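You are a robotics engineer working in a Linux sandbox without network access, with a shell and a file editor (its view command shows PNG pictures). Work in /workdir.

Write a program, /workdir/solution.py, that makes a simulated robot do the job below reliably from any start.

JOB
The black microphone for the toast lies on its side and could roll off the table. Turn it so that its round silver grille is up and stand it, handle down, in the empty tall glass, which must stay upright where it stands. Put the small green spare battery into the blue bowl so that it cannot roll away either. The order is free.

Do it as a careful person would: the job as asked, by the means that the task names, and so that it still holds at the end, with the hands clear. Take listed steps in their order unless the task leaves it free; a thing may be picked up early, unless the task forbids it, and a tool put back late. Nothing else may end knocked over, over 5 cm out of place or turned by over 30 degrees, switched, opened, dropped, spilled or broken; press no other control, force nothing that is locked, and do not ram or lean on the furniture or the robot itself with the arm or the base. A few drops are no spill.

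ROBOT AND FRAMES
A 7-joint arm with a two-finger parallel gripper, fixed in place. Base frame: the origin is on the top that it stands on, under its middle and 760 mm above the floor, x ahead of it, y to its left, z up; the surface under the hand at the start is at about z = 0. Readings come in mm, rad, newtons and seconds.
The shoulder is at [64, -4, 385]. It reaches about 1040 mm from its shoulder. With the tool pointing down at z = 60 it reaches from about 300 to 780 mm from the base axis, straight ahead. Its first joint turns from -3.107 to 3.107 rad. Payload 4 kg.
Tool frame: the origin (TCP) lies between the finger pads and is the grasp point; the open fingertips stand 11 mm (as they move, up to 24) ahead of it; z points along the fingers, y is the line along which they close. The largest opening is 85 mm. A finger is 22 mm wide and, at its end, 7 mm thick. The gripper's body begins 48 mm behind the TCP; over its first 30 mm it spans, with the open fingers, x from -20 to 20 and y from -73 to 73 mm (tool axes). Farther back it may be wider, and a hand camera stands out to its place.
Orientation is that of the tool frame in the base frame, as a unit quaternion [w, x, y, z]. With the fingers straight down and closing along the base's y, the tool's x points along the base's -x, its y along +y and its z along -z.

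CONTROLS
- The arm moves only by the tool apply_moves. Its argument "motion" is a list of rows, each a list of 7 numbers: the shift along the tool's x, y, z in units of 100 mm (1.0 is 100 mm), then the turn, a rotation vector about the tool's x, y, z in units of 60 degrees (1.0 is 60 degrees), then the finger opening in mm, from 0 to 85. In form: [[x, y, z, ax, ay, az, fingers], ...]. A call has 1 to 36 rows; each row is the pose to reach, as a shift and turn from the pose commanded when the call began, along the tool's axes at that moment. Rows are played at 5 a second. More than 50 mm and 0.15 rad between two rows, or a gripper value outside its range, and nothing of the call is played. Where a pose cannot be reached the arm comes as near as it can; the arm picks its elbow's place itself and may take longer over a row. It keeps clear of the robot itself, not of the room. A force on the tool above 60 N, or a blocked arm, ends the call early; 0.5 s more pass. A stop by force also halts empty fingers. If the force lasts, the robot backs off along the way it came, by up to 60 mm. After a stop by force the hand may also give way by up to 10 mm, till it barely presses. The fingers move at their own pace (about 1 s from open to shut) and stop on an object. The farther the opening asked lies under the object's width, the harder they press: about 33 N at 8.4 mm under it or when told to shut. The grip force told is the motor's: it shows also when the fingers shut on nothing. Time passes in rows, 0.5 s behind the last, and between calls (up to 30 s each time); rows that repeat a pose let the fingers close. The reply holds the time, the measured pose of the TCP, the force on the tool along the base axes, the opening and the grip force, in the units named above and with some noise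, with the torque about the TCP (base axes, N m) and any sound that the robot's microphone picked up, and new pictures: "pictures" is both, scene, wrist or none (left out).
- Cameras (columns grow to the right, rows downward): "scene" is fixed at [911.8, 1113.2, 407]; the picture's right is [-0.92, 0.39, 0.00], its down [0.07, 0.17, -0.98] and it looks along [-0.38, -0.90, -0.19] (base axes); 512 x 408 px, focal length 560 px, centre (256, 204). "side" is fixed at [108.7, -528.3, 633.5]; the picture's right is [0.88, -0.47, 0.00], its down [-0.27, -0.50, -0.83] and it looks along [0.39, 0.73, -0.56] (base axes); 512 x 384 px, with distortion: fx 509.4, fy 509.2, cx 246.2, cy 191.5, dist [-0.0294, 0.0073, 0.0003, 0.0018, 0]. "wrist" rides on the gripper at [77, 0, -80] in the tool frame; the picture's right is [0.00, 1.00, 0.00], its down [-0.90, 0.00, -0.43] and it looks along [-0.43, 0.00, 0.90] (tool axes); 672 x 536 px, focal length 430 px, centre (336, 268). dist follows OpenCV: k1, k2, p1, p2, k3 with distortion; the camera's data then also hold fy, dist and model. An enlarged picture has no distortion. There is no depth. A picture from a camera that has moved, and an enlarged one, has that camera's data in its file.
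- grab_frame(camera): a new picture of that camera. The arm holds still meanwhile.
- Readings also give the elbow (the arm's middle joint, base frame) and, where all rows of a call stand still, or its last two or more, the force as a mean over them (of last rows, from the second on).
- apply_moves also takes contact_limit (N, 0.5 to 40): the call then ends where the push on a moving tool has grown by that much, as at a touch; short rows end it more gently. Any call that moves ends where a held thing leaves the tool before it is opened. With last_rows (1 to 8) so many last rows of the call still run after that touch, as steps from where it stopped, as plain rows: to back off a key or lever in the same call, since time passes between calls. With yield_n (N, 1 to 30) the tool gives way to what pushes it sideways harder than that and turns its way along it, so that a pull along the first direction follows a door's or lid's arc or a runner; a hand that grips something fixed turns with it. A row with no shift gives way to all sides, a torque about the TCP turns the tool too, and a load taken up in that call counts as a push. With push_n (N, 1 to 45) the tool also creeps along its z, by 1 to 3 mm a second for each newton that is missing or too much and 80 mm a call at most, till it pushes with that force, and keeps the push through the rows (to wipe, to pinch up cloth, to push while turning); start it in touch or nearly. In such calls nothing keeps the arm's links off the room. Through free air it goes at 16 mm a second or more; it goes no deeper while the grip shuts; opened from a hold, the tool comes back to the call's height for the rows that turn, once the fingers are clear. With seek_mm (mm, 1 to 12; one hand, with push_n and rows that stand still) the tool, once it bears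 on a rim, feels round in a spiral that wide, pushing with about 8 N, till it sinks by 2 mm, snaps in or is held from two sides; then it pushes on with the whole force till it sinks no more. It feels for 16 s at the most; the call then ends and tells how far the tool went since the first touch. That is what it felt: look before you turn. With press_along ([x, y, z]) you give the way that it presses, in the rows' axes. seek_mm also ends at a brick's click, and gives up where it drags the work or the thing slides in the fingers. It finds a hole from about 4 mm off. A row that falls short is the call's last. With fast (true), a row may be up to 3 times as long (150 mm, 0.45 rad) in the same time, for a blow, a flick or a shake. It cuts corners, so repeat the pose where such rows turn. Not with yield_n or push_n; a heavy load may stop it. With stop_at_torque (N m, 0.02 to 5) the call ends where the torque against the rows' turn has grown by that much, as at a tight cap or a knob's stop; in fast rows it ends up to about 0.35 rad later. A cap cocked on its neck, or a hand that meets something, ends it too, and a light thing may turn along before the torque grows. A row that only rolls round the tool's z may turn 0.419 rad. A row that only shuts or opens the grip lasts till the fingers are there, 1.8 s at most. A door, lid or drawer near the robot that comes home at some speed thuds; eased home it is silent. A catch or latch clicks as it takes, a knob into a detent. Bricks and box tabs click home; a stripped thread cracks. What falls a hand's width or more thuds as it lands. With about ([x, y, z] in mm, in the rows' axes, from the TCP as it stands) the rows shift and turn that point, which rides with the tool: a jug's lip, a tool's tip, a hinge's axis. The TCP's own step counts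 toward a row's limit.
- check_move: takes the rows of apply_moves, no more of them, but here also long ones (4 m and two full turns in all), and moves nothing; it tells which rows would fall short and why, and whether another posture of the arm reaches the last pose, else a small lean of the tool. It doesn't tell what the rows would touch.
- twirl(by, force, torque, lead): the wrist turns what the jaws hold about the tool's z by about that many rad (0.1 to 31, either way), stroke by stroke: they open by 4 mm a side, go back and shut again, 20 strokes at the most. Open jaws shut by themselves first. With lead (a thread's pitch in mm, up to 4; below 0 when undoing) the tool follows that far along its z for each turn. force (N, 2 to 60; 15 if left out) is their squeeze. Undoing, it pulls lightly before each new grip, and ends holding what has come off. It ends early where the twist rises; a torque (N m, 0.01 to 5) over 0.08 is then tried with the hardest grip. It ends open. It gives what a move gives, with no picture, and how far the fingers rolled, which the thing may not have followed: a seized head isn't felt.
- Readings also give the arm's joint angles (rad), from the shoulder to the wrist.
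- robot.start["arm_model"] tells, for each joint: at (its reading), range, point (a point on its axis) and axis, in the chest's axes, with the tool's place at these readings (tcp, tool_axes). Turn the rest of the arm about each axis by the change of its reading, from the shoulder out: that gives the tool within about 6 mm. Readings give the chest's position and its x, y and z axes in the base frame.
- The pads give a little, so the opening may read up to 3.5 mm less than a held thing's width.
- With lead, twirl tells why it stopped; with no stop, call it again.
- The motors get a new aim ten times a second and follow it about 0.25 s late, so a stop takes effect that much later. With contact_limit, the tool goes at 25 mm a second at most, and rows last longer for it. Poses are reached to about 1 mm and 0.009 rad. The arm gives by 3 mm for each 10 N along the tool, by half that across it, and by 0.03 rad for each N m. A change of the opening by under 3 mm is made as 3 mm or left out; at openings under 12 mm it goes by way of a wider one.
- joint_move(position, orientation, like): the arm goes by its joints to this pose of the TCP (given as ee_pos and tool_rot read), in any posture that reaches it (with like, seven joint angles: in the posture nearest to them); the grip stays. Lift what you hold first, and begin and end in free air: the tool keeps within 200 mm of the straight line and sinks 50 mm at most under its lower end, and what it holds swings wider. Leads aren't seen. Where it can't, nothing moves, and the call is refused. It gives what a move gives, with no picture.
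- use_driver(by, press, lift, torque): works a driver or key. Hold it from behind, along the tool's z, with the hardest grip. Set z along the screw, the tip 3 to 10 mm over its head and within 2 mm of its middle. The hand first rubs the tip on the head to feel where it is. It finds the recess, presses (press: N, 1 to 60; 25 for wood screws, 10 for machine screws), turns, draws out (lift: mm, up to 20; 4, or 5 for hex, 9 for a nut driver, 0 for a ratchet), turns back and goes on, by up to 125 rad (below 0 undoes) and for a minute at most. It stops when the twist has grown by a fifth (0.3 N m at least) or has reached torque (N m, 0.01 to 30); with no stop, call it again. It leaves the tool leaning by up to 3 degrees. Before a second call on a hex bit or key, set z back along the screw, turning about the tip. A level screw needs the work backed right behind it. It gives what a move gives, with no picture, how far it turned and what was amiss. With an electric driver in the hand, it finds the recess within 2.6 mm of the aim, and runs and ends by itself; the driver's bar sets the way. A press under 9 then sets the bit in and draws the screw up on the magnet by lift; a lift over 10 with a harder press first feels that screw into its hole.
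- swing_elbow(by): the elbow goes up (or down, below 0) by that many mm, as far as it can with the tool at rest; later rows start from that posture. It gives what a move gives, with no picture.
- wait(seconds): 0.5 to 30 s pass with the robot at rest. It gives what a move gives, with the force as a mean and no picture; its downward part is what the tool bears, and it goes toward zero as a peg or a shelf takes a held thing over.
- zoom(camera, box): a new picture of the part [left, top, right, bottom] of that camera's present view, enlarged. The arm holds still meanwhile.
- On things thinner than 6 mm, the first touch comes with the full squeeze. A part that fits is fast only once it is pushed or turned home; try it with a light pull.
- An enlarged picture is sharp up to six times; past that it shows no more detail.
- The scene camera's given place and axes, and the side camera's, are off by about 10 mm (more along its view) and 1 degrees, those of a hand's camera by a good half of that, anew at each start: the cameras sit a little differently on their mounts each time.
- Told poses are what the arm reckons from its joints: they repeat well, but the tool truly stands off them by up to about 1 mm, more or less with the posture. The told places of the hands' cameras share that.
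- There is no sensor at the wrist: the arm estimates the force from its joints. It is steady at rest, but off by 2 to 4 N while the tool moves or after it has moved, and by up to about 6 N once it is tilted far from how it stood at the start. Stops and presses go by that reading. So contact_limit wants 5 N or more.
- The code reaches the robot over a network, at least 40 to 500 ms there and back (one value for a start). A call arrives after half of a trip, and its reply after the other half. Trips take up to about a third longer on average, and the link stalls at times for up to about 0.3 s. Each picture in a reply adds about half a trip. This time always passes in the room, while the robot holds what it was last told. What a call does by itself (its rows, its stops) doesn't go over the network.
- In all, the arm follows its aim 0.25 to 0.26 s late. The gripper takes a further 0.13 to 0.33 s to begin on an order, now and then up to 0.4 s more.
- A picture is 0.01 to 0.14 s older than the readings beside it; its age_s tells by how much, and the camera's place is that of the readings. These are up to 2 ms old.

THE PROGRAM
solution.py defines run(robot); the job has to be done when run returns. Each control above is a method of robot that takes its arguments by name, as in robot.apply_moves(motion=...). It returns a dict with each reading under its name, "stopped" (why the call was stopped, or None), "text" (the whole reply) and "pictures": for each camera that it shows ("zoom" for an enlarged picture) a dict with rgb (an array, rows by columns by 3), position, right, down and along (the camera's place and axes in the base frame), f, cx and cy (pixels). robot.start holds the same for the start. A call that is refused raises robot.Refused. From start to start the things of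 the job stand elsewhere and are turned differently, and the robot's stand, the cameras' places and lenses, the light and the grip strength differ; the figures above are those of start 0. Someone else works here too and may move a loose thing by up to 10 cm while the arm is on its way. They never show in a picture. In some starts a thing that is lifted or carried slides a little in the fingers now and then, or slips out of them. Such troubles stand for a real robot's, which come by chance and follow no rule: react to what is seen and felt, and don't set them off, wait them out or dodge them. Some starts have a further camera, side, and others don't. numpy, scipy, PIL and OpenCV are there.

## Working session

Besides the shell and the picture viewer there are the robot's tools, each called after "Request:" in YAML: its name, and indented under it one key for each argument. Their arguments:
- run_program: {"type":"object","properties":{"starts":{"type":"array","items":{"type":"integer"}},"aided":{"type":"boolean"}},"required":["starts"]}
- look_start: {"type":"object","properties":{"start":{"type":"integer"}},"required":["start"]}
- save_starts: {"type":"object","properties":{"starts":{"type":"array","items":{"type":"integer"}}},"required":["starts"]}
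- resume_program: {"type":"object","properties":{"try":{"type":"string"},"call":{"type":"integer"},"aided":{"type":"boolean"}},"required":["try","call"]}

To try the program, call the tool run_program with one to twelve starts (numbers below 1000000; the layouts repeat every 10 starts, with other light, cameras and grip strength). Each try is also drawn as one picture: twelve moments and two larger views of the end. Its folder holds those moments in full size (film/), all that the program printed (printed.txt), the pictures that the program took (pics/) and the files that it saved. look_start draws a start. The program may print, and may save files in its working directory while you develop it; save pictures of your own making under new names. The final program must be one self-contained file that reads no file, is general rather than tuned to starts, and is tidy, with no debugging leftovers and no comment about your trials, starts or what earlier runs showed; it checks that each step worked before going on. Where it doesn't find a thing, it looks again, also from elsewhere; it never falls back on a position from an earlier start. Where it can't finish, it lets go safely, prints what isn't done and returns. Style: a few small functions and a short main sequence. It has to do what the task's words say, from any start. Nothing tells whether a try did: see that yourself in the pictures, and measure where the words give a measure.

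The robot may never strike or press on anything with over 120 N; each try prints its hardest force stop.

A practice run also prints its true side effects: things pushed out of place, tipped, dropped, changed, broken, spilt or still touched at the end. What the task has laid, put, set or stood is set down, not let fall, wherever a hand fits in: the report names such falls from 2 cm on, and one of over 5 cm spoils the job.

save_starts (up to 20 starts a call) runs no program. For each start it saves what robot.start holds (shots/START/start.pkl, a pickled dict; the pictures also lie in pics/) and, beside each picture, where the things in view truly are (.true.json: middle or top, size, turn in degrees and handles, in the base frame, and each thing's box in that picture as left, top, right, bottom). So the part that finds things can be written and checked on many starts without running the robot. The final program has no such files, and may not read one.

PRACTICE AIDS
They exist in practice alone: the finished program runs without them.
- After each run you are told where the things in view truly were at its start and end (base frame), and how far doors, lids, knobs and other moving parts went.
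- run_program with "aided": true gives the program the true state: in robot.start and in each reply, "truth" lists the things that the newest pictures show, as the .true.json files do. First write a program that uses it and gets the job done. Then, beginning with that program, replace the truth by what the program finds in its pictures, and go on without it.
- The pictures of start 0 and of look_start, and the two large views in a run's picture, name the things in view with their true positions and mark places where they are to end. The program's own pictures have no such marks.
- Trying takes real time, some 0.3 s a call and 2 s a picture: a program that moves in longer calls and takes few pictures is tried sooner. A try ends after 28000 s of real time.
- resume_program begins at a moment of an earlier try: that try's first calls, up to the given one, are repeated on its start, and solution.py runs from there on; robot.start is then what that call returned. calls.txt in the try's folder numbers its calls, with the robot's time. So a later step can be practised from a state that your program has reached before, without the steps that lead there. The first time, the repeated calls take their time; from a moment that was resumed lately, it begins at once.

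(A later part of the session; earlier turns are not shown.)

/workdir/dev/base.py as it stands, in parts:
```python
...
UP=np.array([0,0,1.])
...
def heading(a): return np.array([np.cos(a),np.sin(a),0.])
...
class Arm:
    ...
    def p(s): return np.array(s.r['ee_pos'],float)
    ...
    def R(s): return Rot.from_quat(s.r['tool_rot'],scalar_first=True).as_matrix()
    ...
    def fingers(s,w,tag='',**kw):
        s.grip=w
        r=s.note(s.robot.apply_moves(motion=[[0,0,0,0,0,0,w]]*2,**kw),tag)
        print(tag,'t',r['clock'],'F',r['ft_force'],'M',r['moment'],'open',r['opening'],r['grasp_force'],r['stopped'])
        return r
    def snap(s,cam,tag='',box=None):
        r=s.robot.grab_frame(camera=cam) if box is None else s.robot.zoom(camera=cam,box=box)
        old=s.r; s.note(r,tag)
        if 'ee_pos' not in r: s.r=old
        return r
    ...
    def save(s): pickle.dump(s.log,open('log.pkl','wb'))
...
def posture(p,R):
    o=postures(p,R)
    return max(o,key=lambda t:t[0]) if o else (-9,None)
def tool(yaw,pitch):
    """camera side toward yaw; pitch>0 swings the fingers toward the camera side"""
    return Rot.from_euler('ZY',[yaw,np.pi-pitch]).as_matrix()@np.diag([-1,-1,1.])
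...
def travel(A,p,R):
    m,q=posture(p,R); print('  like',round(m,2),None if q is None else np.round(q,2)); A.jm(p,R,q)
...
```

View /workdir/v/a.png

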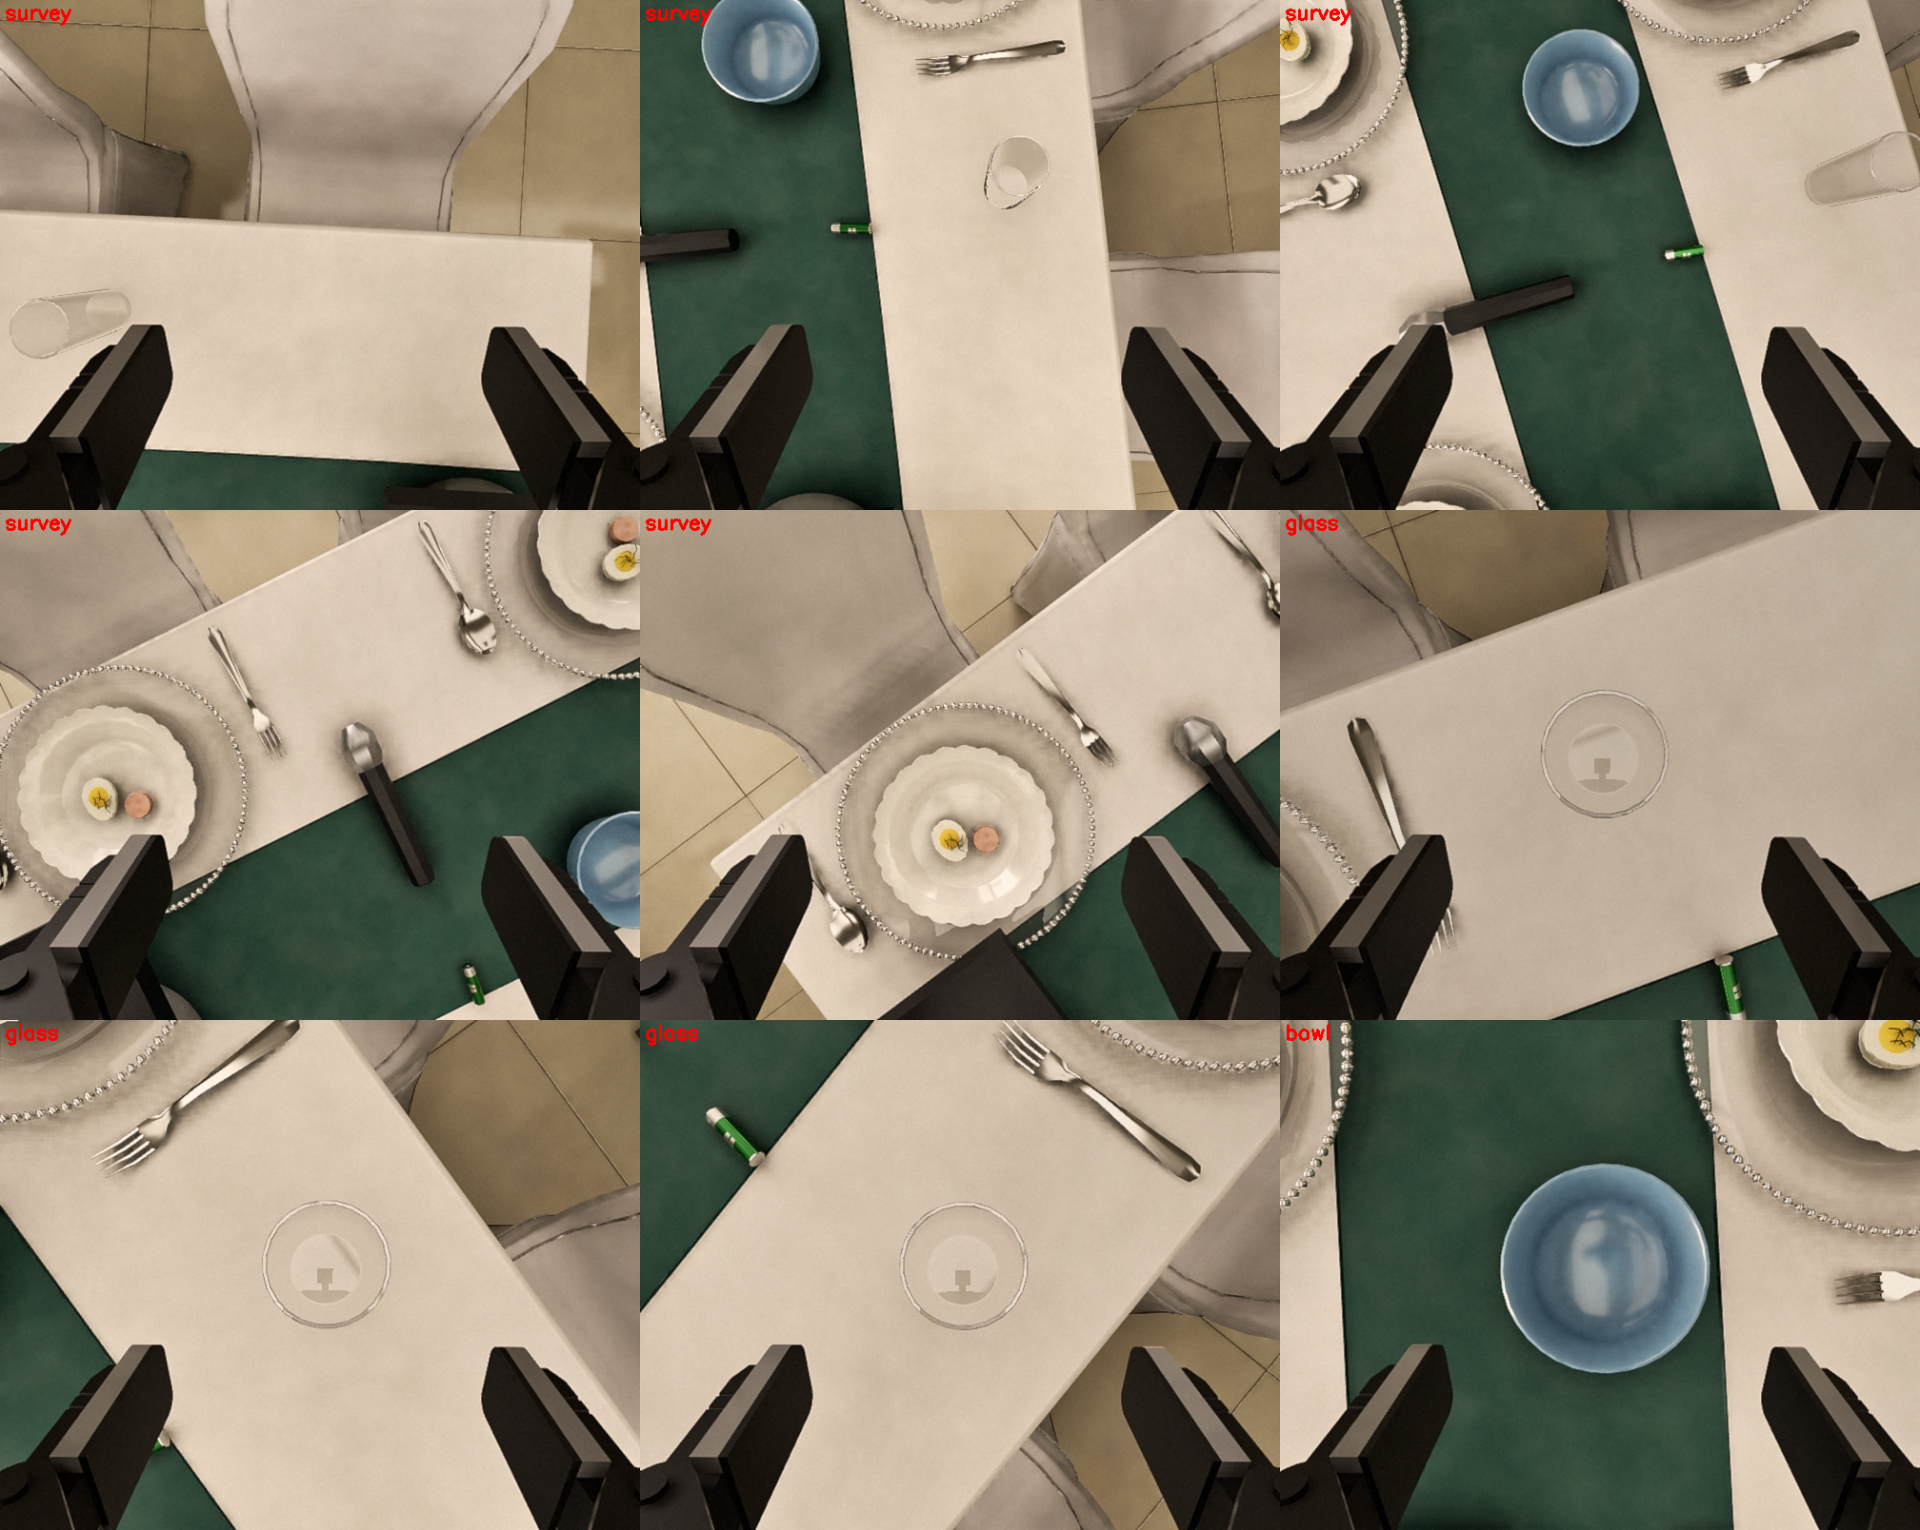

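View /workdir/v/b.png

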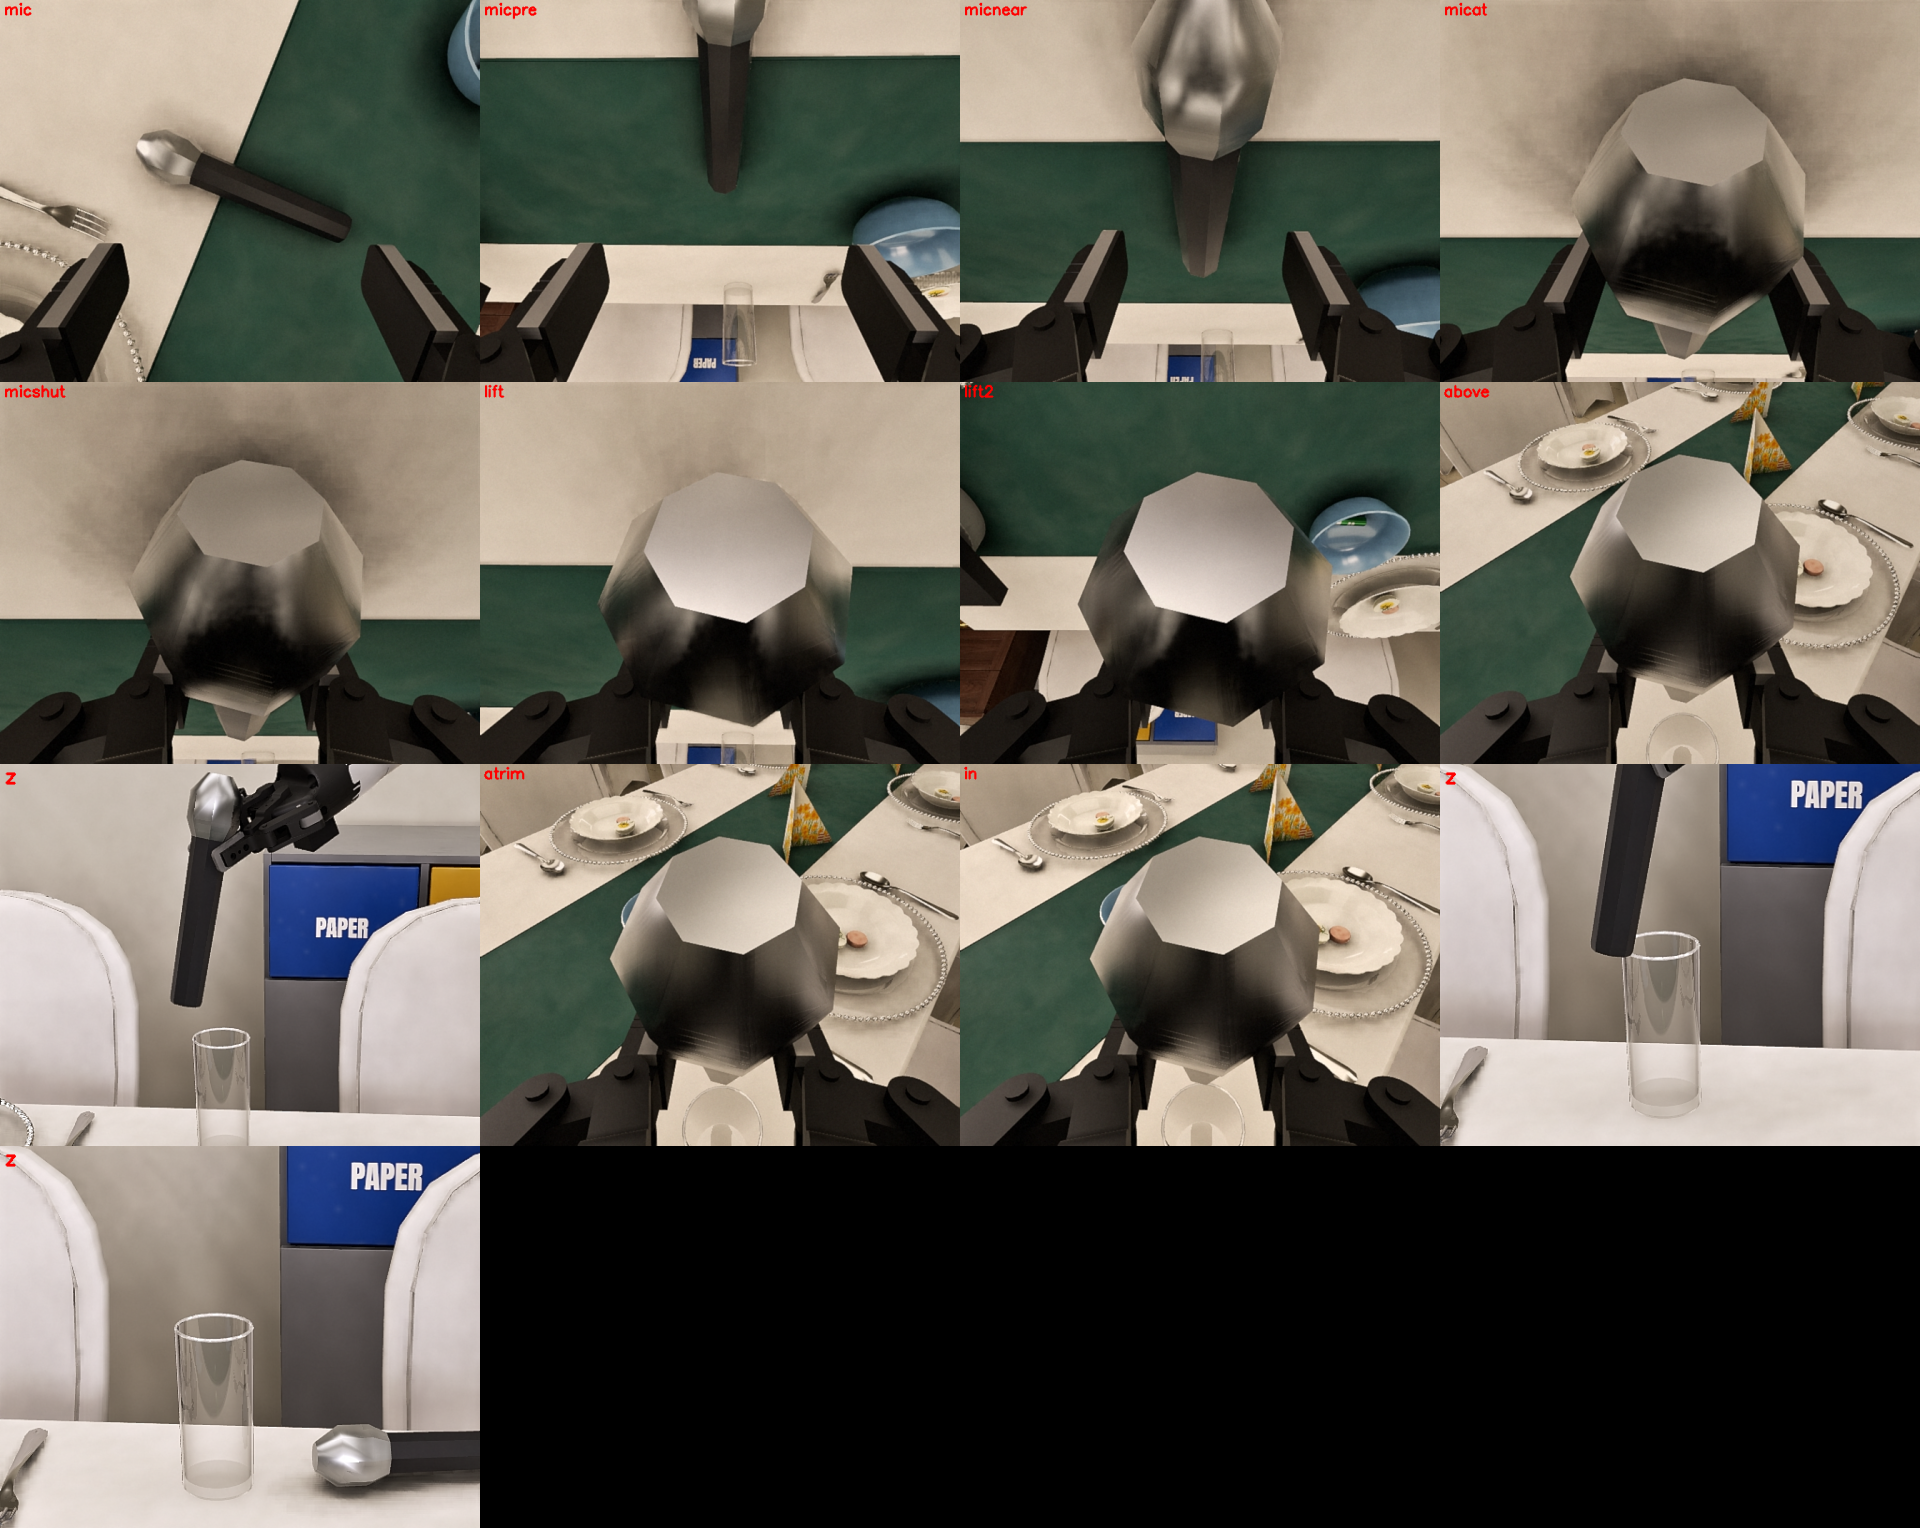

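```bash
cd /workdir; cat > dev/e3.py <<'E'
def run(robot):
    A=Arm(robot)
    try: go(A,robot)
    finally: A.save()
DOWN=np.radians(25.5)
PHI=28; S=148; SIDE=0
def azim(p): return np.arctan2(p[1],p[0]-60)
def go(A,robot):
    T=A.T; last={}
    def rel(tag,n='microphone'):
        t=T[n]; print('OBJ',tag,A.r['clock'],A.r['opening'],A.r['grasp_force'],t['centre'],t['yaw'],t['tilt'],'in tool',np.round(A.R.T@(np.array(t['centre'])-A.p),1))
    def watch():
        for n in('microphone','aa battery','small bowl','tall glass'):
            if n in T:
                c=np.array(T[n]['centre'])
                if n in last and np.linalg.norm(c-last[n])>2: print('OBJ MOVED',A.r['clock'],n,last[n],c,T[n]['yaw'],'tcp',A.p)
                last[n]=c
    watch()
    phi=np.radians(PHI)
    flip=np.diag([-1,-1,1.]) if SIDE else np.eye(3)
    def plan():
        mic=np.array(T['microphone']['centre']); ya=np.radians(T['microphone']['yaw']-90)
        a=heading(ya); Rg=tool(ya,-phi)@flip; pg=mic+a*(S-109); pg[2]=23
        return pg-Rg[:,2]*8,Rg
    tcp,Rg=plan()
    travel(A,tcp+UP*200,Rg); watch(); tcp,Rg=plan()
    A.grip=60
    A.go(tcp+UP*120,Rg,'micnear'); watch(); tcp,Rg=plan()
    A.go(tcp+UP*60,Rg,'micnear'); watch(); tcp,Rg=plan()
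    A.go(tcp,Rg,'micat',step=10,contact_limit=10); watch()
    A.fingers(0,'micshut'); rel('shut')
    A.fingers(0,'micshut'); rel('shut')
    for k in range(4):
        A.go(A.p+UP*8,Rg,'lift',step=4); rel('lift')
    A.go(A.p+UP*260,Rg,'lift2'); rel('high')
    A.fingers(0,'micshut'); rel('rest')
    last.pop('microphone'); watch()
    g=np.array(T['glass']['top'])
    Rp=max((tool(azim(g)+np.radians(r),np.pi/2-phi+np.radians(3))@flip for r in range(45,151,15)),key=lambda R:min(posture(g+UP*h,R)[0] for h in(150,320)))
    off=Rp[:,2]*8
    travel(A,g+UP*(124+148+40)-off,Rp); rel('above'); last.pop('microphone'); watch()
    for k in range(3):
        A.go(A.p+UP*30,Rp,'up'); rel('up')
    A.snap('wrist','above')
E
cat dev/base.py dev/e3.py > solution.py
```

```text
(no output)
```

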